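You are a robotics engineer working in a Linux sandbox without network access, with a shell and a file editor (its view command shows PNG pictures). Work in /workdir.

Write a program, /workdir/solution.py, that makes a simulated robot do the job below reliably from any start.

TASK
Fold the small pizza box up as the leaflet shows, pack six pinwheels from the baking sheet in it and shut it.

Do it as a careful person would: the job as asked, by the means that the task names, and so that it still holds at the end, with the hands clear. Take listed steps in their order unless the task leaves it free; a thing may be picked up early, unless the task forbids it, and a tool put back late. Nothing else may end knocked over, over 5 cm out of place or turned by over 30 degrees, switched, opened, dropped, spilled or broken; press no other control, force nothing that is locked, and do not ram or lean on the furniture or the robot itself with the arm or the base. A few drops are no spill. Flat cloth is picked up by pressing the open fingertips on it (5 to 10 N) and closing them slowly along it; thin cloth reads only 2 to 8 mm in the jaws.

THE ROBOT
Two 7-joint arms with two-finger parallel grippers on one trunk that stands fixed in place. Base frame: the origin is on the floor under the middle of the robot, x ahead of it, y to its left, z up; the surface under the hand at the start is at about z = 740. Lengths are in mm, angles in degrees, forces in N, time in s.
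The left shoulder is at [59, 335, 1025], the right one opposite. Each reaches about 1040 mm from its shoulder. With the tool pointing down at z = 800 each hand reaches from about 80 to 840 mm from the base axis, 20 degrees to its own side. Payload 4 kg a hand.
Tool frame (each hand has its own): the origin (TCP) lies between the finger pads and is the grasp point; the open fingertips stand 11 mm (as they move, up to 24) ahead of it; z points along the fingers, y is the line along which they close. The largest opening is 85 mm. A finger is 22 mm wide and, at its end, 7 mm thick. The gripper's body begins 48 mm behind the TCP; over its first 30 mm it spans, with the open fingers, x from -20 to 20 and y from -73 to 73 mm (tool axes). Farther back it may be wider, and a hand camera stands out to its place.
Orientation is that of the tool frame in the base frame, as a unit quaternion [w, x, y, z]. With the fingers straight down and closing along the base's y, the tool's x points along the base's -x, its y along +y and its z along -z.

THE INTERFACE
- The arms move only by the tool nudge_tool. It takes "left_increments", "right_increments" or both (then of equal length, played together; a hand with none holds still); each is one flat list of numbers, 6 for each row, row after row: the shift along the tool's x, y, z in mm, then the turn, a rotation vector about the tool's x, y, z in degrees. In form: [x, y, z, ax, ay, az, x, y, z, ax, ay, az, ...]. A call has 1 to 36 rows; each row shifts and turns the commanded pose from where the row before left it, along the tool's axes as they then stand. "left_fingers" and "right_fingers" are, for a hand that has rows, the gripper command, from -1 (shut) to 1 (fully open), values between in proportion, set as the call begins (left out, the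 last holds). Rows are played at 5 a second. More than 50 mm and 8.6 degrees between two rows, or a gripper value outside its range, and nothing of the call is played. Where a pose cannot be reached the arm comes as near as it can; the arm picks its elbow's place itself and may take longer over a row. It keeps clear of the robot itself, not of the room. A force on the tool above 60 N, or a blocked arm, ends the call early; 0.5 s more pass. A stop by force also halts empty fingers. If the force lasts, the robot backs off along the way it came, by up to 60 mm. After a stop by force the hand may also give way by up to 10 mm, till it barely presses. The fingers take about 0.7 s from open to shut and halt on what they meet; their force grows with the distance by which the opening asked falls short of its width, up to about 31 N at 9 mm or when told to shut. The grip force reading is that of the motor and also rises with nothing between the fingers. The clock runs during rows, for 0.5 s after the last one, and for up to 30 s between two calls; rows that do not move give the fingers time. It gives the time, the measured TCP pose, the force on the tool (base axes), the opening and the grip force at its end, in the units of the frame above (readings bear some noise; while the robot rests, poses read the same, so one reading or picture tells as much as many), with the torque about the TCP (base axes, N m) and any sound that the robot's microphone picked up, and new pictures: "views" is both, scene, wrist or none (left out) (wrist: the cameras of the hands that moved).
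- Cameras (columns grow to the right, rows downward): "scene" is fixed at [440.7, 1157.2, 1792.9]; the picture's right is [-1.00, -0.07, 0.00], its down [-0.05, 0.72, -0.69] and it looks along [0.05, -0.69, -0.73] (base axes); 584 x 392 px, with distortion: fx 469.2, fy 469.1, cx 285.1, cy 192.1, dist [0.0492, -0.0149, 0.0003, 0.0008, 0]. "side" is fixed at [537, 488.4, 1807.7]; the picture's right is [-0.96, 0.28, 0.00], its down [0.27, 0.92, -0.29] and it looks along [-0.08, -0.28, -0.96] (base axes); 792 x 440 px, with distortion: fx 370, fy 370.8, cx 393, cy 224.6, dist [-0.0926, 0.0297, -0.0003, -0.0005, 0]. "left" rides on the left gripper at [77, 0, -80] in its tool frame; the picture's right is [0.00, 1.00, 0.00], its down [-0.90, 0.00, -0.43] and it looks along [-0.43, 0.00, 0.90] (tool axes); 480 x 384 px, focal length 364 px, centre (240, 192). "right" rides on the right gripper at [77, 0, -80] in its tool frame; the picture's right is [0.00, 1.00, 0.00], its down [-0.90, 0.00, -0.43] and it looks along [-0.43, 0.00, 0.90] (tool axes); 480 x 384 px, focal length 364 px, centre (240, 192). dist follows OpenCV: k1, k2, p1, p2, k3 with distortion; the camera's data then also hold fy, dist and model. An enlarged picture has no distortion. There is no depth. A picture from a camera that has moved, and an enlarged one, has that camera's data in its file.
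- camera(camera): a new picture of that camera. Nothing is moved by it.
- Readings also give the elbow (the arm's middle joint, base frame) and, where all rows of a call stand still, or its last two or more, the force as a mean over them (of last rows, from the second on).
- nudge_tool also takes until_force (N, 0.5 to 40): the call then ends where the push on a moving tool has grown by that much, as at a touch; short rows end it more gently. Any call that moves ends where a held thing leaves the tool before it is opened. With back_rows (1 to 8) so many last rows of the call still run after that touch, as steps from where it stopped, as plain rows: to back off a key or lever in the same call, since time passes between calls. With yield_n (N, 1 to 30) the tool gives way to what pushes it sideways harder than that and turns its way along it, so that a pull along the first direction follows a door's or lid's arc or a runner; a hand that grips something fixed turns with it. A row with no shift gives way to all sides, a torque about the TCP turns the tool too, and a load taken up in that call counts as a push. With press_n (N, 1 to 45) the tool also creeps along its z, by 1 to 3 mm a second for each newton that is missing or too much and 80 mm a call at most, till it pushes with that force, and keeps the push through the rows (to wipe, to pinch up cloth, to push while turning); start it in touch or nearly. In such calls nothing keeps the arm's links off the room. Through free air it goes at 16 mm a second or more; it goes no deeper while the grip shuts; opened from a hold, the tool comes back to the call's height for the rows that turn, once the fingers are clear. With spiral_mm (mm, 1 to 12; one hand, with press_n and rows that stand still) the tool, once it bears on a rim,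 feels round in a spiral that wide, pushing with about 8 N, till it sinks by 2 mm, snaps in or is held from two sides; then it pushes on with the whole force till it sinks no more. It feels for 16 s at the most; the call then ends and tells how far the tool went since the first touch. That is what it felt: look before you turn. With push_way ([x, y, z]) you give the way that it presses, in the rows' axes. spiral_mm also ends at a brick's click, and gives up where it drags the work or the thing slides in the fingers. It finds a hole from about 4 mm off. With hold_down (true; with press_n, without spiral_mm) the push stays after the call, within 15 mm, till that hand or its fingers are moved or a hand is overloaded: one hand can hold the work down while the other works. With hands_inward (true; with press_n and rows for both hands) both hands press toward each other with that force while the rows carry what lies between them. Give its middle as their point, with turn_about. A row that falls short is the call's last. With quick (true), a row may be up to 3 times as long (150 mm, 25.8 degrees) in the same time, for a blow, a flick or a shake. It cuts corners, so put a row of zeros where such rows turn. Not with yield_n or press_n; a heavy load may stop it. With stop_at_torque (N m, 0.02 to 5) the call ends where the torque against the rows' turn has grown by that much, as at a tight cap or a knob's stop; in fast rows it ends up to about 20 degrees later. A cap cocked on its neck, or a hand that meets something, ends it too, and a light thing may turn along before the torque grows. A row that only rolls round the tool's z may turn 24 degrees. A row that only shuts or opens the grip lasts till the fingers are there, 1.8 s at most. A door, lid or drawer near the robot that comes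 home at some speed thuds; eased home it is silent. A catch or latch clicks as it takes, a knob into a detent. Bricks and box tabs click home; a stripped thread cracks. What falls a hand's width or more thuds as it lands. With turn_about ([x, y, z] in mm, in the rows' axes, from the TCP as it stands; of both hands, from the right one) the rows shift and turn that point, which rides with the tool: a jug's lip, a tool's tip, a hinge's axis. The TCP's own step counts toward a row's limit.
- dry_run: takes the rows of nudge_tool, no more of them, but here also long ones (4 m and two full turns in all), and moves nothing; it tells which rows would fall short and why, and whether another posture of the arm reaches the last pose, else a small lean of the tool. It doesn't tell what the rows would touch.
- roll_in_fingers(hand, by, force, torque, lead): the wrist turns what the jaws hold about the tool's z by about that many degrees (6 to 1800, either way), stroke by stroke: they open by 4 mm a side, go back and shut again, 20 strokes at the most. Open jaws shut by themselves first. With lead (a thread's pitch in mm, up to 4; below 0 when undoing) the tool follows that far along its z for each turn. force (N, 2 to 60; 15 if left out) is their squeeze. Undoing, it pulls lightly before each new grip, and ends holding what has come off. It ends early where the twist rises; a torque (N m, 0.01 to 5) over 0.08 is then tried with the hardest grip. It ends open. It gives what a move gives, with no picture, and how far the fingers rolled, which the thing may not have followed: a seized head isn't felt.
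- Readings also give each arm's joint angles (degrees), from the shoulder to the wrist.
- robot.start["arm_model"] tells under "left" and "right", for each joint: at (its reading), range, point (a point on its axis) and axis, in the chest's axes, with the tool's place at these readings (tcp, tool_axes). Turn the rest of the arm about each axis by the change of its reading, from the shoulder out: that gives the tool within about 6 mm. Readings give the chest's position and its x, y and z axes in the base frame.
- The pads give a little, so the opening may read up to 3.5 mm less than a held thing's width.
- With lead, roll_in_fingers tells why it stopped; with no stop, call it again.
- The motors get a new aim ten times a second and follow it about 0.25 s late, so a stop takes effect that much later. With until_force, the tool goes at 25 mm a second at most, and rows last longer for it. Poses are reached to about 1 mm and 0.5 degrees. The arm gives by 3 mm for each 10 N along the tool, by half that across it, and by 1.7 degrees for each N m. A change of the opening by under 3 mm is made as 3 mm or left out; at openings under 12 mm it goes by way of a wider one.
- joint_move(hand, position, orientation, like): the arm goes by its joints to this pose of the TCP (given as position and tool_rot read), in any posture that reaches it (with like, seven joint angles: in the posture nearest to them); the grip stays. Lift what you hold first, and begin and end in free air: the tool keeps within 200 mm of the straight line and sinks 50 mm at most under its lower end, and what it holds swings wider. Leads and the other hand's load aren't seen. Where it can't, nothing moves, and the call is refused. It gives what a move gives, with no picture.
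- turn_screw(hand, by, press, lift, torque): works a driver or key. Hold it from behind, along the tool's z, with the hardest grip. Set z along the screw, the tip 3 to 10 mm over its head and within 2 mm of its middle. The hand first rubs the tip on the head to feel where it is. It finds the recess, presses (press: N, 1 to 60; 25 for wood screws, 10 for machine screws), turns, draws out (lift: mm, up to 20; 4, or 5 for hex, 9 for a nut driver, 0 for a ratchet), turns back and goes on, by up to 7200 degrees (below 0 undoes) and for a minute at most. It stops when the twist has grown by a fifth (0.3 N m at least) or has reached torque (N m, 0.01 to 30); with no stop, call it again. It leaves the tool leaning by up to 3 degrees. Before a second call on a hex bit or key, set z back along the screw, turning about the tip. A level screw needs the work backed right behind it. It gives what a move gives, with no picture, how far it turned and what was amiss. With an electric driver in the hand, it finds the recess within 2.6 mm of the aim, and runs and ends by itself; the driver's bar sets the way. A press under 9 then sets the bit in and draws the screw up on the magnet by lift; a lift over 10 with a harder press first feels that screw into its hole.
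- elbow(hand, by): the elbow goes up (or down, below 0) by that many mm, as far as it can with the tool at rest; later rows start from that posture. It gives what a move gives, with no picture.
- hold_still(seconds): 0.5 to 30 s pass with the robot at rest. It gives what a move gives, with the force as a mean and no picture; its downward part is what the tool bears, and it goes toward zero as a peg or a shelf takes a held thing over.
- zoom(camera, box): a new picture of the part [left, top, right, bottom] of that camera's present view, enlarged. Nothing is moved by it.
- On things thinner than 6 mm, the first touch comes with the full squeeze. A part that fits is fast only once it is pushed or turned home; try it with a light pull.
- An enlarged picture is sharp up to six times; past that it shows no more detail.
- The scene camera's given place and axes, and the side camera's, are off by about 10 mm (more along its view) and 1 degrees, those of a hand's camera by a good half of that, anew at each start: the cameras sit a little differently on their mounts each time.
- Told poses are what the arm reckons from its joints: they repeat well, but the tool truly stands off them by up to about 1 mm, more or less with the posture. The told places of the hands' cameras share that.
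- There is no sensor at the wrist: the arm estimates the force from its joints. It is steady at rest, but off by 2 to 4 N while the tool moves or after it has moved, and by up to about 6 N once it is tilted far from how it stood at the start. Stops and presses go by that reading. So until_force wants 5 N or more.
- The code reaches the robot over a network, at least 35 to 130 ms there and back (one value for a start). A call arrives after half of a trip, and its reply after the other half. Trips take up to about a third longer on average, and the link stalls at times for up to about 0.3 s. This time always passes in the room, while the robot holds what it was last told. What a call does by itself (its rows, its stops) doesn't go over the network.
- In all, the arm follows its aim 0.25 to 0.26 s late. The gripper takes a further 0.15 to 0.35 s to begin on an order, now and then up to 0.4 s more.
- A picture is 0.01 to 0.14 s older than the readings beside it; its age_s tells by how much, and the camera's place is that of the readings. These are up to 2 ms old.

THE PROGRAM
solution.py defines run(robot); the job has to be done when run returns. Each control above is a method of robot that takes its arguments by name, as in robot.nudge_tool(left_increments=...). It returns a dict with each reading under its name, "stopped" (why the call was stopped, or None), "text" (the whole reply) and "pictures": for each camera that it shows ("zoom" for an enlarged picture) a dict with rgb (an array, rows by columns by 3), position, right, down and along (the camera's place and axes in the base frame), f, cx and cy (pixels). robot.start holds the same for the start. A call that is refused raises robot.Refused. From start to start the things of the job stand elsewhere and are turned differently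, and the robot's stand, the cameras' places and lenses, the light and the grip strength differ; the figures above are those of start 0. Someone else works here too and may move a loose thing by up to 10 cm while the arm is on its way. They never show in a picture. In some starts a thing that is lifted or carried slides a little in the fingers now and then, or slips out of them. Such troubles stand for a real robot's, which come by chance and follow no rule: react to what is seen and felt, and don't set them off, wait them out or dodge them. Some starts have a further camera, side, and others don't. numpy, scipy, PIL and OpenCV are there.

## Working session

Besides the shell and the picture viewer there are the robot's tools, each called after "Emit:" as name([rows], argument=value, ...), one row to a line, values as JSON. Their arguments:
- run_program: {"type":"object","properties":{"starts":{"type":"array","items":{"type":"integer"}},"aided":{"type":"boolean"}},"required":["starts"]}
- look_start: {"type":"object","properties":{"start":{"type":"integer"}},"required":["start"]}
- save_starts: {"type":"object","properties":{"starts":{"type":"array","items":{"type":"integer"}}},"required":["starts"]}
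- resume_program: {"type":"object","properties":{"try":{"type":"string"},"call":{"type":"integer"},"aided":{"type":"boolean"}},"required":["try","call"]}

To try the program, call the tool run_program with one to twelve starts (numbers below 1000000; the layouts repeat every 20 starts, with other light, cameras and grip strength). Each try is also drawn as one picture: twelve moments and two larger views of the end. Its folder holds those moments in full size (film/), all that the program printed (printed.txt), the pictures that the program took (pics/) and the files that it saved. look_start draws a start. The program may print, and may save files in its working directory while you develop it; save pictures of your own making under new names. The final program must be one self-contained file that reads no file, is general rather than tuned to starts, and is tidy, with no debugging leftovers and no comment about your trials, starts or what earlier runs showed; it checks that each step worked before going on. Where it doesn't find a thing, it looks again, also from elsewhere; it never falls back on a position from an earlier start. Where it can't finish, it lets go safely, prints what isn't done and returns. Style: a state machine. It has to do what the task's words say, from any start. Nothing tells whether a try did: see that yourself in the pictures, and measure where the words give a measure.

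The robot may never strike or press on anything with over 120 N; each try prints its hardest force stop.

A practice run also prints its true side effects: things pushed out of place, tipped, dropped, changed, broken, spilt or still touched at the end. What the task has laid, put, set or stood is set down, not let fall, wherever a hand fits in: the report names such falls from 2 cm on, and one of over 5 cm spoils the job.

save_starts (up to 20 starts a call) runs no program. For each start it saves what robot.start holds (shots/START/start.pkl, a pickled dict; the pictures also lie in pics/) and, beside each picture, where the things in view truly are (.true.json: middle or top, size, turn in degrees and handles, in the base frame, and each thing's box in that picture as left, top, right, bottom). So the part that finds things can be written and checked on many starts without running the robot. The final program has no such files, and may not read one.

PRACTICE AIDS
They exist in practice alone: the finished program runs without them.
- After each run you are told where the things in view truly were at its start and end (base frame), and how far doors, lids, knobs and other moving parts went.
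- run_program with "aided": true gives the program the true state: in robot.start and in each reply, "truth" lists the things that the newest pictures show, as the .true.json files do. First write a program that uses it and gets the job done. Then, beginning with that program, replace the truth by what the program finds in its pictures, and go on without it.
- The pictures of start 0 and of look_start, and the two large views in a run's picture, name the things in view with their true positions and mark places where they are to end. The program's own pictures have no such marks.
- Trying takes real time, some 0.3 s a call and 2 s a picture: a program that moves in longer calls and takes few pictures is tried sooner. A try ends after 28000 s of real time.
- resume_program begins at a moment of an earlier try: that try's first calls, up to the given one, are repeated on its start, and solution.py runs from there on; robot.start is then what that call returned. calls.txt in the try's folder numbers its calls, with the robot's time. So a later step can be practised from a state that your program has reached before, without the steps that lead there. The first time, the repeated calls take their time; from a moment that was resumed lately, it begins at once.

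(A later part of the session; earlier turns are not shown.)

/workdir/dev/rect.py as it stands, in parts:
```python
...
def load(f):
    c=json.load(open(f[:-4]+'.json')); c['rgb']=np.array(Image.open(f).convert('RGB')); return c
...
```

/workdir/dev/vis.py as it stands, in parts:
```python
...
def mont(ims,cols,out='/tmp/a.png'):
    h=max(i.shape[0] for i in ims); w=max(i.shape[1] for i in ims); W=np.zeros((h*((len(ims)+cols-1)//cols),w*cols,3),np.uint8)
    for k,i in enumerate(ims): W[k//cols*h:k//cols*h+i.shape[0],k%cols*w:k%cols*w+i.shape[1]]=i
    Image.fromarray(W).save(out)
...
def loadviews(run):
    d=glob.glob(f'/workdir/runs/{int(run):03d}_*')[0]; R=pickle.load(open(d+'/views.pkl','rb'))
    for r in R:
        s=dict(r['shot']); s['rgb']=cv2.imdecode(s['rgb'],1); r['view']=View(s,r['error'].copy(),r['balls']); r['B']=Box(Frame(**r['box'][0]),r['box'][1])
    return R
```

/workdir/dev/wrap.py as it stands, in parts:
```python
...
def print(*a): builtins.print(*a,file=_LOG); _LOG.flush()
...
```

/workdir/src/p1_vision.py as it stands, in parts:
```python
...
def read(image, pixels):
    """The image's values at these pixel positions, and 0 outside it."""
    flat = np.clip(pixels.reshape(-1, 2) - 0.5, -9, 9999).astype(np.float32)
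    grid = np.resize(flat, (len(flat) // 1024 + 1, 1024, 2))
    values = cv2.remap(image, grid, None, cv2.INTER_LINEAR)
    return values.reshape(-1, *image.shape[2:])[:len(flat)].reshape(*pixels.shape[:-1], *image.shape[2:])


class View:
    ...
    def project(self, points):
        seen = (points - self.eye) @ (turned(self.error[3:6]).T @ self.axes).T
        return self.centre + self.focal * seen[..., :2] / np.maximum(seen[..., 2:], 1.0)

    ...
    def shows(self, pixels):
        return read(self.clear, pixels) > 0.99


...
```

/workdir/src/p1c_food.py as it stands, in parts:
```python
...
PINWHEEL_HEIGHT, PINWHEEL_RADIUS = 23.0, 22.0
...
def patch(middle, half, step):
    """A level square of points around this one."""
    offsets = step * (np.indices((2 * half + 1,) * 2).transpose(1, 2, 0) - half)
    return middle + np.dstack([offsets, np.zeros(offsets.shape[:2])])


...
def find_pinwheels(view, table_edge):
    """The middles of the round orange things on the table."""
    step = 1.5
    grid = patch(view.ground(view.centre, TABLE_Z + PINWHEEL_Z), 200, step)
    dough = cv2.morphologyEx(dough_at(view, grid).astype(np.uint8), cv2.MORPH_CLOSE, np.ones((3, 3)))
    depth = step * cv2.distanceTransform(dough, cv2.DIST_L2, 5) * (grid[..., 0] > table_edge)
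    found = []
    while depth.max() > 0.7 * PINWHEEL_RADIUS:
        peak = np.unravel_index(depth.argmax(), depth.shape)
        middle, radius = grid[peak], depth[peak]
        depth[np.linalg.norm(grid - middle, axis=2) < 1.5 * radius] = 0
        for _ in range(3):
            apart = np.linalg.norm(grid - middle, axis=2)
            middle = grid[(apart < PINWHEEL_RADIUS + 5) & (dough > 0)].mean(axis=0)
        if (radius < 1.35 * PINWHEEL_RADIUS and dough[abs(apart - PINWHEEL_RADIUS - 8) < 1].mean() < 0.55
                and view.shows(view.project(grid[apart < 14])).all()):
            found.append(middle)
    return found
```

```bash
cd /workdir && cat dev/build.py dev/wrap.py dev/exp.py dev/last.sh dev/show.py dev/resight.py dev/vis.py; ls runs | tail -30; df -h . | tail -1
```

```text
#!/usr/bin/env python3
# build.py [final] [stop=STATE] [peek=a,b] [resume=RUN:CALL]
import sys,glob,base64,zlib
a=dict((x.split('=')+[''])[:2] for x in sys.argv[1:])
s=''.join(open(f).read() for f in sorted(glob.glob('/workdir/src/p*.py'),key=lambda f:f.replace('_',' ')))
if 'final' not in a:
    if 'exp' in a: s+='\n'+open('/workdir/dev/exp.py').read()
    R,base=None,0
    if 'resume' in a:
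        r,base=a['resume'].split(':'); d=glob.glob(f'/workdir/runs/{int(r):03d}_*')[0]
        R=base64.b64encode(zlib.compress(open(f'{d}/state_{base}.pkl','rb').read())).decode(); print(d,base)
    s+='\nTRIES=%s'%a.get('tries',0)+'\nSTOP=%r; PEEK=%r; BASE=%s; RESUME=%r\n'%(a.get('stop'),[x for x in a.get('peek','').split(',') if x],base,R)+open('/workdir/dev/wrap.py').read()
open('/workdir/solution.py','w').write(s); compile(s,'s','exec')


# ======================= DEV WRAPPER =======================
import builtins, json as _json, pickle as _pickle, time as _time, traceback as _tb
_LOG=open('log.txt','w')
def print(*a): builtins.print(*a,file=_LOG); _LOG.flush()
_SH={'left side':'near side','right side':'far side','left front ear':'near front ear','right front ear':'far front ear','left back ear':'near back ear','right back ear':'far back ear','left lid wing':'near wing','right lid wing':'far wing','lid flap':'flap'}
def _ab(n): return ''.join(w[0] for w in n.split()).upper() if ' ' in n else n[:3].upper()
class Spy:
    def __init__(s,r): s._r=r; s.start=r.start; s.n=BASE; s.Refused=r.Refused; s.T={}; s.P=[]; s.trace=open('trace.txt','w'); s.t=0
    def __getattr__(s,k):
        f=getattr(s._r,k)
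        def g(**kw):
            if PEEK and k=='nudge_tool' and s.peek: kw['views']='scene'
            x=f(**kw); s.n+=1; s.t=x.get('time_s',s.t)
            t=x.get('truth')
            if t is not None:
                t=t['things'] if isinstance(t,dict) else t
                s.T={_SH.get(n,n):y for y in t for n in[y['name'].replace('small pizza box ','')]}; s.P=[y for y in t if y['name']=='pinwheel']
            if x.get('heard'): print('  heard',s.n,x['heard'])
            if x.get('stopped') and 'as much as' not in x['stopped']: print('  stop',s.n,x['stopped'][:110])
            hs=[h for h in(LEFT,RIGHT) if h+'_increments' in kw or kw.get('hand')==h]
            line='%d %s t%.0f '%(s.n,k[:5],s.t)
            for h in hs:
                H=JOB.hands; old=H.reply; H.reply={**old,**x}
                line+='%s tip %.1f %.1f %.1f'%(h[0],*H.measured(h))+' F %.0f %.0f %.0f'%tuple(H.force(h))+' g%.1f f%.0f e%.0f '%(H.gap(h),x[h+'_finger_force'],np.linalg.norm(H.aim[h][0]-H.tool(h)[0]))+'j%s '%','.join('%.0f'%q for q in H.reply[h+'_joint angles']); H.reply=old
            tx=[l for l in x['text'].split('\n') if not l.startswith(('left_','right_','chest','time_s','left joints','right joints','stops so')) and 'as much as was asked' not in l] if k!='camera' else ''
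            builtins.print(line,s.tr() if t is not None else '',str(tx)[:200] if tx else '',file=s.trace); s.trace.flush()
            return x
        return g
    peek=False
    def tr(s):
        b=s.T.get('small pizza box')
        return ('box %d,%d,%d y%d t%d '%(*b['centre'],b['yaw'],b['tilt']) if b else '')+' '.join('%s=%.0f'%(_ab(n),y['now']) for n,y in s.T.items() if 'now' in y and abs(y['now'])>1.6)
_VIEWS=[]
def _dump():
    with open('views.pkl','wb') as f: _pickle.dump(_VIEWS,f)
_pic=Job.picture
def _picture(self,hand):
    v=_pic(self,hand); S=self.hands.robot
    v.id=len(_VIEWS); _VIEWS.append(dict(n=S.n,hand=hand,shot={**self.hands.reply['pictures'][hand],'rgb':cv2.imencode('.png',self.hands.reply['pictures'][hand]['rgb'])[1]},balls=self.hands.balls(),error=self.errors[hand].copy(),box=(vars(self.box.frame).copy(),dict(self.box.angles)),T=S.T,P=S.P)); return v
Job.picture=_picture
def _cmp(self,box,names):
    S=self.hands.robot; b=S.T.get('small pizza box'); f=box.frame
    t='%.1f %.1f %.1f'%(f.x,f.y,f.yaw)+(' d(%.0f %.0f %.0f)'%(f.x-b['centre'][0],f.y-b['centre'][1],f.yaw-b['yaw']) if b else '')
    for n in BLANK:
        tr=S.T.get(n,{}).get('now')
        if n in names or (tr is not None and abs(tr-box.angle(n))>4): t+=' %s=%.0f/%s'%(_ab(n),box.angle(n),'?' if tr is None else '%.0f'%tr)
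    return t
_sight=Job.sight
def _s(self,views,unsure,**k):
    r=_sight(self,views,unsure,**k); _VIEWS[views[-1].id]['unsure']=unsure
    print(' v%d c%d %s %.2f %.2f'%(views[-1].id,self.hands.robot.n,_VIEWS[views[-1].id]['hand'][0],r.share,r.spread),_cmp(self,r.box,[n[0] for n,_ in unsure])); return r
Job.sight=_s
_cal=Job.calibrate
def _c(self,hand,poses):
    r=_cal(self,hand,poses); print(' cal',hand,self.errors[hand].round(2),_cmp(self,self.box,[])); return r
Job.calibrate=_c
_fp=find_pinwheels
def find_pinwheels(view,e):
    r=_fp(view,e); P=JOB.hands.robot.P
    builtins.print(' pw%d/%.0f'%(len(r),max([0]+[min(np.linalg.norm(m[:2]-p['centre'][:2]) for p in P) for m in r]) if P else -1),end='',file=_LOG); return r
_sq=Hands.squeeze
def _h(self,hand):
    if getattr(self,'_n',0)!=self.robot.n: self._n=self.robot.n; builtins.print(' %.1f'%_sq(self,hand),end='',file=_LOG)
    return _sq(self,hand)
Hands.squeeze=_h
def _state(name):
    f=getattr(Job,name)
    def g(self):
        S=self.hands.robot; print('==',name,'call',S.n,'t%.0f real%.0f'%(S.t,_time.time()-_T0)); _dump()
        st={k:v for k,v in vars(self).items() if k not in('hands','box')}
        with open('state_%d.pkl'%S.n,'wb') as o: _pickle.dump(dict(state=name,job=st,box=(vars(self.box.frame),self.box.angles),aim=self.hands.aim,holding=self.hands.holding),o)
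        if name==STOP: return 'done'
        S.peek=name in PEEK
        return f(self)
    setattr(Job,name,g)
for _n in('find_blank','place_blank','calibrate_right','fold_sides','fold_front_ears','fold_front_wall','fold_back_ears','fold_back_wall','fold_lid_edges','pack','shut_wings','shut_flap','check'):
    if hasattr(Job,_n): _state(_n)
_T0=_time.time()
def run(robot):
    global JOB
    Job.TRIES=TRIES or Job.TRIES
    JOB=Job(Spy(robot)); st='find_blank'
    if RESUME:
        import base64,zlib
        d=_pickle.loads(zlib.decompress(base64.b64decode(RESUME))); st=d['state']; vars(JOB).update({k:v for k,v in d['job'].items() if k in vars(JOB)}); JOB.believe(Box(Frame(**d['box'][0]),d['box'][1])); JOB.hands.aim=d['aim']; JOB.hands.holding=d['holding']
    try: JOB.run(st)
    except Exception: print(_tb.format_exc()[-700:])
    finally: _dump(); print('end call',JOB.hands.robot.n,'t%.0f real%.0f'%(JOB.hands.robot.t,_time.time()-_T0))
def _fb(self):
    h=self.hands; S=h.robot; h.frame=Frame(); R=S._r
    t=S.start['truth']; t=t['things'] if isinstance(t,dict) else t
    PW=[y['centre'] for y in t if y['name']=='pinwheel']
    h.go_home(RIGHT); rs=np.random.RandomState(2)
    def go(gap,rows): return R.nudge_tool(right_increments=[0,0,0,0,0,0]*rows,right_fingers=gap/42.5-1)
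    def lift(): return R.nudge_tool(right_increments=[0,0,-8,0,0,0]*3+[15,0,0,0,0,0,-15,0,0,0,0,0]+[0,0,8,0,0,0]*3)
    def width():
        im=R.camera(camera='right')['pictures']['right']['rgb'].astype(float)
        m=(im[...,0]>1.5*im[...,2]+6)[250:300,150:330]; return np.sort(m.sum(1))[-6:].mean()
    for i,p in enumerate(PW[:6]):
        lean=reaching_lean(h.frame,p); r0=-60
        h.move(RIGHT,vec(*p[:2],120,lean,0,r0),vec(*p[:2],33,lean,0,r0),point=TCP,gap=54); out=''; w0=width()
        for n in range(14 if i<4 else 24):
            h.move(RIGHT,vec(*p[:2],33,lean,0,r0+rs.uniform(-40,40)),point=TCP,step=15)
            if i<4:
                ask=44.4
                while ask>41:
                    x=go(ask,3); f=x['right_finger_force']
                    if f>=0.9 or x['stopped']: break
                    ask-=0.45; go(ask+5,1)
                out+=' %.1f:%.1f'%(ask,f)
                if not x['stopped']: x=lift(); out+='/%.1f'%x['right_finger_force']+'L'*bool(x['stopped'])
            else:
                x=go(40,4); out+=' %.0f'%x['right_finger_force']
            go(54,1)
            if x['stopped']: out+='!g%.0f'%x['right_finger_gap']; h.sync(RIGHT); break
        h.move(RIGHT,vec(*p[:2],33,lean,0,r0),point=TCP)
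        print(out,'w %.0f>%.0f'%(w0,width()))
        h.move(RIGHT,vec(*p[:2],120,lean,0,r0),point=TCP,gap=62)
    return 'done'
Job.find_blank=_fb
#!/bin/bash
# last.sh [n runs] [max lines] : log of the newest runs
for d in $(ls -d /workdir/runs/* | tail -${1:-1}); do echo $d; grep -v "held thing left" $d/log.txt | head -${2:-70} | cut -c1-130; [ $(wc -l < $d/log.txt) -gt ${2:-70} ] && tail -2 $d/log.txt; done; true
exec(open('/workdir/dev/vis.py').read())
R=loadviews(sys.argv[1]); ims=[]
def truebox(r):
    A={n:t['now'] for n,t in r['T'].items() if 'now' in t}; return Box(r['B'].frame,{**r['B'].angles,**A})
for i in map(int,sys.argv[2:]):
    r=R[i]; b=fit([r['view']],truebox(r),reaches=(8,5,3,2)).box; ims.append(draw(r['view'],b,1,3))
mont(ims,3)
# resight.py RUN [ids] : redo the sightings of a run offline
exec(open('/workdir/dev/vis.py').read())
for _p in ('p1b_table','p1c_food','p2_hands','p3_fold','p4_job'): exec(open(f'/workdir/src/{_p}.py').read())
def _ab(n): return ''.join(w[0] for w in n.split()).upper() if ' ' in n else n[:3].upper()
R=loadviews(sys.argv[1]); ids=list(map(int,sys.argv[2:])); ims=[]
for i,r in enumerate(R):
    if 'unsure' not in r or (ids and i not in ids): continue
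    J=Job.__new__(Job); J.box=r['B'].having(LOCKED) if r['B'].angle('inner wall')>90 else r['B']; t0=time.time(); s=J.sight([r['view']],r['unsure']); f=s.box.frame; b=r['T'].get('small pizza box')
    t='v%d %.2f %.2f '%(i,s.share,s.spread)+('d(%.1f %.1f %.1f)'%(f.x-b['centre'][0],f.y-b['centre'][1],f.yaw-b['yaw']) if b else '')
    for n in BLANK:
        tr=r['T'].get(n,{}).get('now')
        if n in [u[0][0] for u in r['unsure']] or (tr is not None and abs(tr-s.box.angle(n))>4): t+=' %s=%.0f/%s(%.1f)'%(_ab(n),s.box.angle(n),'?' if tr is None else '%.0f'%tr,s.panel_shares.get(n,-1))
    print(t,'%.1fs'%(time.time()-t0)); ims.append(draw(r['view'],s.box,1,3))
if ids: mont(ims,3)
import json,glob,sys,time
from PIL import Image
for _p in ('p0_head','p1_vision'): exec(open(f'/workdir/src/{_p}.py').read())
def loadpic(f):
    c=json.load(open(f[:-4]+'.json')); c['rgb']=np.array(Image.open(f).convert('RGB')); return c
def draw(view,box,sc=2,reach=3):
    im=cv2.resize(view.rgb*(0.75+0.25*view.clear[...,None]),None,fx=sc,fy=sc,interpolation=cv2.INTER_CUBIC).clip(0,255).astype(np.uint8)
    e,n,px,found=trace(view,box,reach); p=view.project(e.point); ok=found&(abs(((p-px)*n).sum(1)+view.error[6])<1.5)
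    for q,o in zip(p,ok): cv2.circle(im,(int(q[0]*sc*8-4),int(q[1]*sc*8-4)),10,(0,0,255) if o else (255,0,0),-1,cv2.LINE_AA,3)
    return im
def mont(ims,cols,out='/tmp/a.png'):
    h=max(i.shape[0] for i in ims); w=max(i.shape[1] for i in ims); W=np.zeros((h*((len(ims)+cols-1)//cols),w*cols,3),np.uint8)
    for k,i in enumerate(ims): W[k//cols*h:k//cols*h+i.shape[0],k%cols*w:k%cols*w+i.shape[1]]=i
    Image.fromarray(W).save(out)
import pickle
def loadviews(run):
    d=glob.glob(f'/workdir/runs/{int(run):03d}_*')[0]; R=pickle.load(open(d+'/views.pkl','rb'))
    for r in R:
        s=dict(r['shot']); s['rgb']=cv2.imdecode(s['rgb'],1); r['view']=View(s,r['error'].copy(),r['balls']); r['B']=Box(Frame(**r['box'][0]),r['box'][1])
    return R
041_start7
042_start7
043_start7
044_start7
045_start7
046_start7
047_start7
048_start10
049_start10
050_start10
051_start7
052_start7
053_start7
054_start7
055_start3
055_start8
056_start28
056_start8
057_start28
057_start8
058_start8
059_start8
060_start3
060_start8
061_start28
061_start3
061_start51
061_start7
062_start28
062_start3
/dev/vda        252G  2.2G   79G   3% /
```

```bash
cd /workdir && python3 - <<'E'
import pickle
for i in range(20):
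    s=pickle.load(open(f'shots/{i}/start.pkl','rb'))
    print(i,[int(x) for x in s['left_position']],[int(x) for x in s['left_joint angles']],[int(x) for x in s['right_position']],[int(x) for x in s['right_joint angles']])
print([ (j['range']) for j in s['arm_model']['left']['joints']] if 'joints' in s['arm_model']['left'] else s['arm_model']['left'])
E
head -5 runs/062_start3/trace.txt | cut -c1-150; cat dev/kin.py | head -50
```

```text
0 [492, 229, 996] [-11, 25, -35, 88, 15, 71, 153] [422, -181, 1071] [-13, 16, -48, 88, 12, 80, 145]
1 [444, 119, 1044] [3, 22, -37, 83, 13, 78, 138] [501, -209, 1057] [-17, 29, -54, 77, 23, 84, 144]
2 [500, 210, 1016] [-16, 29, -51, 83, 23, 77, 144] [496, -220, 1063] [-22, 31, -62, 78, 27, 86, 142]
3 [497, 218, 1045] [-24, 34, -68, 80, 32, 85, 137] [497, -218, 1029] [-19, 29, -54, 82, 24, 79, 144]
4 [459, 28, 993] [34, 28, -3, 78, 1, 72, 141] [515, -380, 977] [36, 38, 73, 91, -37, 79, -139]
5 [448, 101, 1067] [13, 21, -25, 78, 9, 82, 141] [412, -203, 1075] [-31, 21, -72, 89, 20, 83, 138]
6 [375, 14, 1047] [50, 19, 7, 82, -2, 78, 137] [470, -498, 1046] [9, 22, 47, 84, -16, 80, -141]
7 [534, 97, 1007] [9, 35, -31, 69, 17, 79, 140] [550, -314, 992] [-32, 43, -67, 79, 39, 83, 146]
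8 [515, 168, 1036] [3, 27, -25, 75, 11, 79, 151] [532, -331, 1003] [-36, 39, -66, 81, 35, 81, 149]
9 [454, 72, 1070] [19, 23, -21, 73, 8, 84, 139] [457, -482, 1064] [14, 20, 51, 85, -15, 82, -143]
10 [537, 76, 1020] [14, 35, -26, 64, 15, 82, 141] [457, -293, 1025] [-43, 39, -86, 92, 39, 85, 134]
11 [526, 135, 1001] [1, 33, -36, 75, 19, 77, 142] [535, -403, 1029] [24, 31, 56, 79, -25, 82, -148]
12 [453, 80, 1036] [19, 23, -19, 79, 7, 77, 141] [541, -496, 999] [8, 34, 49, 77, -26, 79, -139]
13 [538, 71, 1065] [16, 35, -26, 56, 14, 90, 142] [521, -330, 1012] [-34, 34, -59, 83, 29, 79, 154]
14 [523, 144, 1033] [0, 31, -39, 72, 19, 82, 142] [502, -208, 983] [-16, 32, -50, 87, 25, 72, 142]
15 [437, 140, 1079] [1, 18, -34, 81, 10, 83, 143] [504, -202, 999] [-14, 31, -50, 84, 24, 75, 142]
16 [415, 197, 1074] [-2, 11, -28, 89, 5, 80, 153] [501, -210, 1049] [-15, 28, -50, 79, 21, 82, 146]
17 [544, 273, 980] [-21, 35, -48, 81, 26, 74, 151] [514, -173, 1041] [-8, 31, -46, 75, 22, 82, 142]
18 [516, 168, 1033] [3, 27, -25, 76, 11, 79, 151] [514, -359, 973] [39, 38, 74, 92, -37, 78, -140]
19 [517, 166, 974] [-5, 33, -42, 83, 23, 72, 141] [504, -201, 1032] [-14, 29, -49, 80, 22, 80, 144]
{'at': [-5.68, 33.65, -42.35, 83.05, 23.09, 72.17, 141.09], 'range': [[-175.0, 175.0], [-126.0, 126.0], [-175.0, 175.0], [2.0, 145.0], [-175.0, 175.0], [-117.0, 117.0], [-175.0, 175.0]], 'point': [[60.0, 330.0, -128.4], [59.5, 335.3, 0.0], [174.8, 353.2, 175.1], [287.8, 359.7, 352.6], [439.0, 230.0, 291.3], [517.4, 166.5, 258.9], [517.3, 166.3, 91.4]], 'axis': [[0.0, 0.0, -1.0], [-0.099, 0.9951, 0.0], [0.5514, 0.0548, 0.8324], [0.4849, 0.7909, -0.3733], [0.7406, -0.5983, -0.3057], [0.6285, 0.7778, 0.0002], [0.0004, -0.0001, -1.0]], 'slides': [False, False, False, False, False, False, False], 'tcp': [517.4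, 166.3, -50.6], 'tool_axes': [[-1.0, 0.0005, -0.0004], [0.0005, 1.0, -0.0001], [0.0004, -0.0001, -1.0]]}
1 joint t2 r tip 479.4 -329.7 296.1 F 0 0 -1 g85.2 f0 e117 j-44,32,-75,84,31,87,150  box 400,273,741 y16 t0  
2 nudge t5 r tip 490.5 -176.1 7.5 F -0 -2 1 g54.4 f0 e2 j-3,48,-36,103,41,43,65  box 400,273,741 y16 t0  
3 nudge t6 r tip 490.7 -176.1 8.5 F 0 -1 -0 g54.4 f0 e2 j-3,48,-36,103,40,43,60  box 400,273,741 y16 t0  
4 nudge t18 r tip 490.1 -176.6 8.7 F 1 0 -0 g54.4 f0 e2 j2,45,-27,104,31,39,35  box 400,273,741 y16 t0  
5 nudge t27 r tip 490.5 -176.8 8.3 F -1 -0 -1 g54.0 f0 e2 j-5,49,-38,103,43,44,68  box 400,273,741 y16 t0  
import numpy as np, pickle
from scipy.spatial.transform import Rotation as Rot
from scipy.optimize import least_squares
def rz(a): return Rot.from_euler('z',a,degrees=True).as_matrix()
def ry(a): return Rot.from_euler('y',a,degrees=True).as_matrix()
def rx(a): return Rot.from_euler('x',a,degrees=True).as_matrix()
DOWN=np.diag([-1.,1,-1])
S=pickle.load(open('/workdir/shots/7/start.pkl','rb'))
class Arm:
    def __init__(s,h):
        m=S['arm_model'][h]; s.h=h
        s.at=np.array(m['at']); s.rng=np.array(m['range']); s.pt=np.array(m['point'])+[0,0,1025]; s.ax=np.array(m['axis'])
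        s.tcp=np.array(m['tcp'])+[0,0,1025]; s.R0=np.array(m['tool_axes']).T
        s.ax/=np.linalg.norm(s.ax,axis=1)[:,None]
        s.K=[np.array([[0,-a[2],a[1]],[a[2],0,-a[0]],[-a[1],a[0],0]]) for a in s.ax]
    def fk(s,q):
        R=np.eye(3);t=np.zeros(3);P=[];A=[]
        for i in range(7):
            P.append(R@s.pt[i]+t);A.append(R@s.ax[i])
            a=np.radians(q[i]-s.at[i]); K=s.K[i]; E=np.eye(3)+np.sin(a)*K+(1-np.cos(a))*K@K
            t=t+R@(s.pt[i]-E@s.pt[i]); R=R@E
        return R@s.tcp+t,R@s.R0,np.array(P),np.array(A)
    def ik(s,p,R,q0=None,free7=True,iters=60,elbow=1.0):
        q=np.array(s.at if q0 is None else q0,float)
        lo,hi=s.rng[:,0]+3,s.rng[:,1]-3
        for it in range(iters):
            x,X,P,A=s.fk(q)
            e=np.r_[p-x,200*Rot.from_matrix(R@X.T).as_rotvec()]
            J=np.vstack([np.cross(A,x-P).T,200*A.T])
            n=np.linalg.norm(e)
            Ji=J.T@np.linalg.inv(J@J.T+100*np.eye(6))
            dq=Ji@(e*min(1,80/max(n,1e-9)))
            g=np.zeros(7); g[:3]=np.cross(A[:3],P[3]-P[:3])@np.array([0,.25 if s.h=='left' else -.25,1])/420*.3*elbow
            g[5]-=np.sign(q[5])*max(0,abs(q[5])-100)/60
            if it<iters-12: dq+=(np.eye(7)-Ji@J)@g
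            q=q+np.degrees(dq); q7=q[6]; q=np.clip(q,lo,hi)
            if free7: q[6]=q7
        x,X,P,A=s.fk(q)
        err=np.linalg.norm(np.r_[p-x,200*Rot.from_matrix(R@X.T).as_rotvec()])
        q[6]=(q[6]+180)%360-180
        return q,err,P
ARM={h:Arm(h) for h in('left','right')}
if __name__=='__main__':
    np.set_printoptions(suppress=True,precision=0,linewidth=150)
    print(ARM['left'].fk([-8.2, 84.3, -116.4, 74.6, 86.5, 117.3, 175.4])[0],'555 141 912')
    print(ARM['right'].fk([22.9, 34.5, -39.3, 106.7, 47.9, 17.3, 70.7])[0],'398 143 910')
    for h,pts in (('left',[(300,200),(300,50),(450,200),(600,200),(650,50),(450,450),(450,-50),(350,550)]),('right',[(300,200),(300,0),(450,200),(600,100),(450,-50),(450,-300)])):
        for x,y in pts:
            q,e,P=ARM[h].ik(np.array([x,y,764.]),DOWN); print(h,x,y,q,round(e,1),P[3])
```

```bash
cd /workdir && python3 dev/show.py 53 37 38 39 && grep -n "" runs/053_start7/log.txt | tail -12 | cut -c1-150
```

```text
28: 0.5  stop 575 stopped in row 3 (right hand): the held thing left the tool; the commanded pose is now the measured one
29: 2.2 3.2 v34 c581 l 0.77 0.38 445.0 127.4 -0.6 d(1 1 -1)
30: 2.4 2.4 v35 c589 l 0.71 0.35 445.2 127.4 -0.6 d(1 1 -1)
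31:== shut_wings call 589 t1030 real298
32: v36 c593 l 0.74 0.50 444.8 126.5 -0.5 d(1 1 -1) BW=20/?
33: v37 c607 r 0.96 0.30 443.9 116.5 -0.0 d(-0 0 -0) LID=65/63 FLA=61/66 NBE=82/90 NW=95/87 FBE=84/90 FW=95/87
34:== shut_flap call 607 t1069 real360
35:== check call 629 t1110 real435
36: v38 c634 r 0.71 0.60 444.1 118.4 -0.2 d(0 2 -0) LID=68/92 FW=95/88
37: v39 c637 r 0.74 1.08 425.7 116.8 -0.3 d(-18 1 -0) LID=79/92 FLA=81/88 FW=95/88
38:The box is folded, packed with six pinwheels and shut.
39:end call 638 t1129 real452
```

View /tmp/a.png

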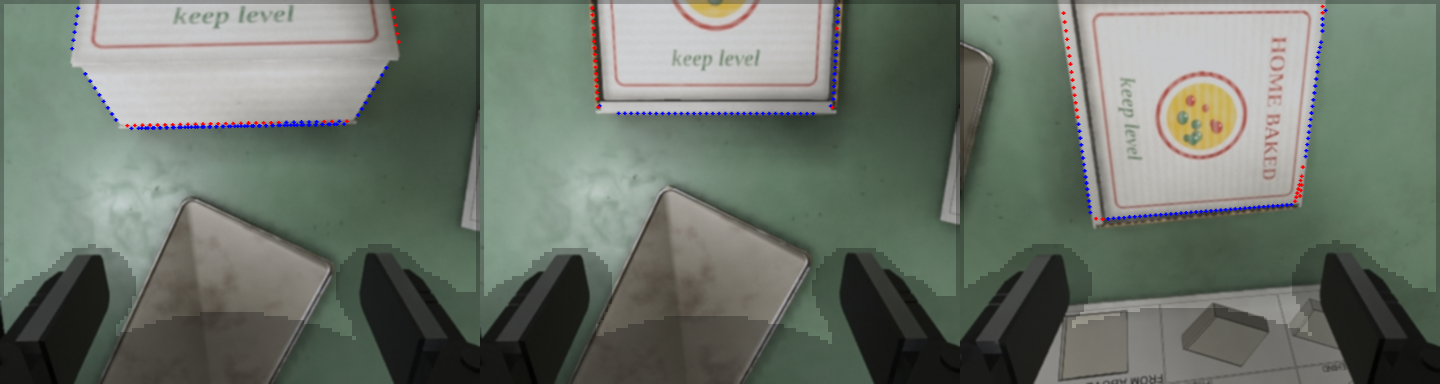

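```bash
cd /workdir && cat > /tmp/t.py <<'E'
exec(open('/workdir/dev/vis.py').read())
exec(open('/workdir/src/p1c_food.py').read())
import pickle
P=[]
for i in range(20):
    pts=[]
    for f in glob.glob(f'/workdir/shots/{i}/**/*.true.json',recursive=True):
        t=json.load(open(f)); t=t['things'] if isinstance(t,dict) else t
        pts+=[tuple(y['centre'][:2]) for y in t if y['name']=='pinwheel']
    a=np.array(list(set(pts))); print(i,a.min(0).round(),a.max(0).round(),end='; ')
print()
ims=[]
for run in (51,52,53):
    R=loadviews(run)
    for i,r in enumerate(R):
        if r['hand']!='right' or not r['P']: continue
        v=r['view']
        for m in find_pinwheels(v,200):
            d=min(np.linalg.norm(m[:2]-p['centre'][:2]) for p in r['P'])
            c=read(v.rgb,v.project(patch(m,10,1.2))).reshape(-1,3).mean(0)
            if d>8 or i%9==0: print(run,i,m.round(),round(d),c.round(),round(c[0]/c[2],2),round(c[0]/c[1],2))
            if d>8 and len(ims)<3: 
                im=v.rgb.clip(0,255).astype(np.uint8).copy(); cv2.circle(im,tuple(int(x) for x in v.project(m)),8,(0,0,255),2); ims.append(im)
if ims: mont(ims,3)
E
python3 /tmp/t.py | cut -c1-900 | head -50
```

```text
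0 [ 538. -192.] [683. -14.]; 1 [ 383. -251.] [501. -76.]; 2 [ 621. -251.] [755. -73.]; 3 [ 367. -198.] [489. -22.]; 4 [ 373. -346.] [ 539. -176.]; 5 [ 494. -253.] [664. -86.]; 6 [ 373. -429.] [ 535. -257.]; 7 [ 338. -294.] [ 480. -116.]; 8 [ 379. -274.] [ 557. -133.]; 9 [ 366. -369.] [ 544. -233.]; 10 [ 350. -294.] [ 487. -116.]; 11 [ 371. -305.] [ 548. -179.]; 12 [ 367. -364.] [ 499. -186.]; 13 [ 347. -249.] [523. -95.]; 14 [ 411. -217.] [ 583. -109.]; 15 [ 421. -199.] [599. -62.]; 16 [ 434. -208.] [581. -30.]; 17 [ 291. -149.] [464. -38.]; 18 [ 416. -247.] [ 594. -113.]; 19 [ 341. -191.] [ 506. -103.]; 
51 42 [ 511. -463.  756.] 198 [173. 108.  65.] 2.64 1.6
51 50 [ 459. -463.  756.] 177 [178. 110.  70.] 2.56 1.63
51 54 [ 444. -221.  756.] 1 [214. 126.  76.] 2.83 1.7
51 54 [ 408. -293.  756.] 1 [221. 133.  82.] 2.69 1.66
51 54 [ 375. -186.  756.] 2 [233. 140.  90.] 2.59 1.66
51 54 [ 339. -258.  756.] 1 [228. 139.  91.] 2.5 1.64
51 54 [ 481. -148.  756.] 2 [182. 107.  64.] 2.86 1.69
51 54 [ 456. -463.  756.] 176 [186. 115.  74.] 2.5 1.62
51 58 [ 459. -463.  756.] 176 [184. 114.  73.] 2.53 1.62
51 62 [ 452. -462.  756.] 174 [180. 110.  71.] 2.53 1.63
51 66 [ 448. -462.  756.] 173 [178. 109.  71.] 2.49 1.63
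51 70 [ 463. -462.  756.] 177 [187. 116.  74.] 2.53 1.62
51 72 [ 445. -222.  756.] 1 [208. 142.  85.] 2.44 1.46
51 72 [ 482. -146.  756.] 2 [203. 138.  80.] 2.53 1.47
51 74 [ 458. -463.  756.] 176 [185. 114.  73.] 2.55 1.63
51 78 [ 454. -463.  756.] 175 [190. 116.  75.] 2.53 1.64
51 81 [ 444. -222.  756.] 1 [225. 132.  80.] 2.81 1.71
51 81 [ 375. -186.  756.] 1 [227. 134.  85.] 2.68 1.69
51 81 [ 408. -293.  756.] 1 [249. 149.  93.] 2.67 1.67
51 81 [ 339. -258.  756.] 1 [229. 139.  91.] 2.52 1.65
51 81 [ 481. -143.  756.] 1 [188. 110.  65.] 2.89 1.7
51 81 [ 457. -463.  756.] 176 [187. 115.  74.] 2.52 1.63
51 84 [ 452. -462.  756.] 173 [181. 111.  72.] 2.51 1.63
51 87 [ 462. -463.  756.] 177 [190. 117.  75.] 2.52 1.62
51 90 [ 444. -222.  756.] 1 [232. 135.  82.] 2.83 1.72
51 90 [ 375. -186.  756.] 1 [228. 135.  85.] 2.68 1.69
51 90 [ 408. -293.  756.] 1 [251. 148.  93.] 2.7 1.7
51 90 [ 338. -258.  756.] 1 [233. 140.  92.] 2.54 1.66
51 90 [ 481. -140.  756.] 1 [188. 111.  65.] 2.88 1.7
51 90 [ 452. -461.  756.] 173 [175. 106.  68.] 2.56 1.65
51 94 [ 463. -462.  756.] 177 [188. 116.  74.] 2.54 1.62
51 98 [ 461. -462.  756.] 176 [185. 114.  73.] 2.55 1.63
51 102 [ 462. -461.  756.] 176 [180. 110.  69.] 2.61 1.64
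51 106 [ 457. -462.  756.] 175 [185. 114.  74.] 2.5 1.62
51 108 [ 482. -138.  756.] 2 [234. 139.  86.] 2.71 1.68
51 108 [ 445. -220.  756.] 3 [270. 163. 103.] 2.61 1.65
51 110 [ 458. -462.  756.] 176 [184. 113.  72.] 2.54 1.63
51 114 [ 456. -462.  756.] 175 [182. 111.  71.] 2.55 1.64
51 118 [ 460. -463.  756.] 176 [186. 114.  73.] 2.55 1.63
51 122 [ 452. -461.  756.] 173 [178. 109.  71.] 2.52 1.63
51 126 [ 444. -221.  756.] 1 [228. 134.  82.] 2.8 1.71
51 126 [ 375. -186.  756.] 1 [230. 136.  85.] 2.69 1.68
51 126 [ 408. -293.  756.] 1 [251. 150.  94.] 2.67 1.68
51 126 [ 339. -258.  756.] 1 [236. 143.  94.] 2.5 1.65
51 126 [ 480. -137.  756.] 2 [190. 111.  65.] 2.9 1.71
51 126 [ 457. -462.  756.] 175 [183. 112.  72.] 2.54 1.63
51 130 [ 460. -462.  756.] 176 [180. 110.  70.] 2.58 1.64
51 133 [ 462. -462.  756.] 176 [184. 113.  72.] 2.57 1.63
51 135 [ 482. -135.  756.] 2 [210. 133.  79.] 2.65 1.58
```

```bash
cd /workdir && python3 - <<'E'
import re
p='src/p1c_food.py'; s=open(p).read()
s=s.replace('''        if (radius < 1.35 * PINWHEEL_RADIUS and dough[abs(apart - PINWHEEL_RADIUS - 8) < 1].mean() < 0.55
                and view.shows(view.project(grid[apart < 14])).all()):
            found.append(middle)
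''','''        ring = abs(apart - PINWHEEL_RADIUS - 8) < 1
        clear = np.mean((dough[ring] == 0) & view.shows(view.project(grid[ring])))
        if radius < 1.35 * PINWHEEL_RADIUS and clear > 0.4 and view.shows(view.project(grid[apart < 14])).all():
            found.append(middle)
''')
open(p,'w').write(s)
E
cat > /tmp/t.py <<'E'
exec(open('/workdir/dev/vis.py').read())
exec(open('/workdir/src/p1c_food.py').read().replace("        if radius < 1.35","        CL.append((middle,clear,radius,view.shows(view.project(grid[apart < 14])).all()))\n        if radius < 1.35"))
T=[];F=[]
for run in (51,52,53):
    R=loadviews(run)
    for i,r in enumerate(R):
        if not r['P'] or (run==51 and (i<38 or i>80)): continue
        v=r['view']; CL=[]; find_pinwheels(v,200)
        for m,c,rad,sh in CL:
            d=min(np.linalg.norm(m[:2]-p['centre'][:2]) for p in r['P'])
            if sh and rad<1.35*22: (T if d<12 else F).append((round(c,2),run,i,r['hand'][0],int(d)))
print(len(T),sorted(T)[:12]); print(len(F),sorted(F)[::-1][:12])
E
python3 /tmp/t.py
```

```text
235 [(np.float64(0.19), 52, 10, 'r', 7), (np.float64(0.28), 52, 2, 'r', 5), (np.float64(0.28), 53, 2, 'r', 4), (np.float64(0.29), 51, 44, 'r', 5), (np.float64(0.63), 52, 1, 'l', 2), (np.float64(0.65), 51, 63, 'l', 5), (np.float64(0.66), 51, 67, 'l', 4), (np.float64(0.66), 52, 1, 'l', 3), (np.float64(0.67), 51, 55, 'l', 3), (np.float64(0.68), 51, 59, 'l', 4), (np.float64(0.69), 51, 43, 'l', 4), (np.float64(0.69), 51, 47, 'l', 4)]
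52 [(np.float64(1.0), 53, 4, 'l', 20), (np.float64(1.0), 53, 0, 'l', 20), (np.float64(1.0), 52, 9, 'l', 18), (np.float64(1.0), 52, 5, 'l', 18), (np.float64(1.0), 51, 79, 'l', 20), (np.float64(1.0), 51, 75, 'l', 20), (np.float64(1.0), 51, 71, 'l', 20), (np.float64(1.0), 51, 67, 'l', 20), (np.float64(1.0), 51, 63, 'l', 20), (np.float64(1.0), 51, 59, 'l', 20), (np.float64(1.0), 51, 55, 'l', 20), (np.float64(1.0), 51, 51, 'l', 19)]
```

```bash
cd /workdir && sed -i 's/^print(len(T).*/print([(float(f[0]),)+f[1:] for f in sorted(F)[::-1] if f[3]=="r"][:14])/' /tmp/t.py && python3 /tmp/t.py
```

```text
[(0.29, 53, 13, 'r', 177), (0.29, 52, 0, 'r', 193), (0.29, 51, 66, 'r', 172), (0.28, 52, 12, 'r', 171), (0.27, 53, 31, 'r', 461), (0.27, 52, 8, 'r', 176), (0.27, 51, 74, 'r', 175), (0.27, 51, 62, 'r', 174), (0.27, 51, 58, 'r', 175), (0.26, 53, 5, 'r', 170), (0.26, 51, 70, 'r', 177), (0.25, 53, 1, 'r', 190), (0.25, 51, 42, 'r', 197), (0.24, 51, 78, 'r', 175)]
```

```bash
cd /workdir && head -5 runs/062_start3/log.txt | cut -c1-220; head -5 runs/062_start28/log.txt | cut -c1-220; grep -n "" runs/061_start7/log.txt | cut -c1-200 | head -8
```

```text
== find_blank call 0 t0 real0
 43.5:1.0/1.8 43.9:1.5/1.6 44.4:1.3/0.8 42.6:1.3/2.2 42.6:1.6/2.3 44.4:1.1/0.9 43.5:1.5/1.2 43.9:1.2/1.2 43.5:2.6/1.4 43.9:1.0/1.5 43.5:1.8/1.6 43.5:1.6/1.8 42.6:1.0/0.6 43.5:1.7/0.9 w 149>148
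 43.9:1.2/1.1 43.9:1.0/0.8 44.4:1.2/0.3 43.0:2.1/1.8 44.4:1.1/0.3 43.0:1.1/1.2 43.5:2.1/1.8 43.0:1.5/1.0 43.5:0.9/1.1 43.9:0.9/0.1 43.9:1.4/0.8 43.9:1.6/1.5 44.4:1.1/0.7 42.6:1.7/1.8 w 150>149
 44.4:1.1/0.7 44.4:0.9/0.1 43.5:1.1/0.9 43.9:1.5/0.9 44.4:1.4/1.4 43.5:0.9/1.7 43.9:1.2/1.0 43.9:1.0/0.4 42.6:2.5/2.4 43.5:2.4/2.0 43.9:0.9/0.4 43.9:0.9/1.3 44.4:1.1/1.3 43.5:1.3/1.5 w 141>143
 43.9:1.6/0.9 43.5:1.5/2.0 43.9:1.8/1.1 43.5:0.9/1.3 43.0:2.3/1.8 43.5:1.6/1.7 43.9:1.2/1.0 44.4:1.2/0.8 44.4:1.2/0.3 43.5:1.2/0.9 43.9:1.2/1.4 43.9:1.8/1.5 43.5:1.6/0.8 43.5:1.3/1.3 w 144>138
== find_blank call 0 t0 real0
 43.5:1.6/1.5 43.9:1.0/1.2 44.4:1.0/0.4 43.5:1.2/0.9 43.9:1.2/1.0 43.9:1.0/0.9 43.5:0.9/0.9 43.9:1.0/1.4 44.4:0.9/1.0 43.9:1.3/1.0 43.5:2.5/2.2 43.9:1.1/0.8 42.6:2.1/2.1 43.5:1.2/1.4 w 133>135
 44.4:1.2/0.4 43.9:1.1/0.9 44.4:1.1/1.2 44.4:0.9/0.7 43.9:1.4/0.6 43.5:1.5/1.4 43.9:1.9/1.3 43.9:0.9/0.8 43.9:0.9/1.8 44.4:0.9/1.2 43.5:1.7/1.9 44.4:1.0/0.6 43.5:1.3/1.3 43.9:1.2/1.4 w 134>136
 43.5:2.0/0.7 43.5:1.1/1.4 43.9:1.2/1.1 43.9:1.0/1.4 44.4:1.0/0.5 43.5:1.6/1.2 43.9:0.9/0.7 44.4:1.0/1.3 43.5:1.5/0.9 43.9:1.7/1.8 43.5:1.7/2.0 43.9:1.2/1.3 43.5:2.1/2.5 43.0:1.2/1.1 w 133>134
 43.9:1.4/1.1 43.0:1.0/1.4 43.5:2.0/1.3 43.5:1.7/1.2 43.9:1.4/1.4 43.5:1.2/2.2 43.9:1.0/0.6 43.5:1.6/0.7 44.4:0.9/0.6 43.9:1.5/1.1 43.0:1.7/1.6 43.9:1.2/1.8 43.5:2.5/0.7 43.0:1.2/0.8 w 132>134
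1:== find_blank call 0 t0 real0
2:n4 f3.1 last 1.3 g46.0 ! w 138>140
3:n0 f0.0 last 0.0 g42.4 ! w 154>139
4:n2 f3.4 last 1.1 g46.0  w 67>114
5:n3 f2.8 last 0.9 g52.1 ! w 152>150
6:n9 f3.1 last 0.0 g52.1 ! w 146>132
7:n3 f3.0 last 0.0 g44.1 ! w 144>145
8:The box is folded, packed with six pinwheels and shut.
```

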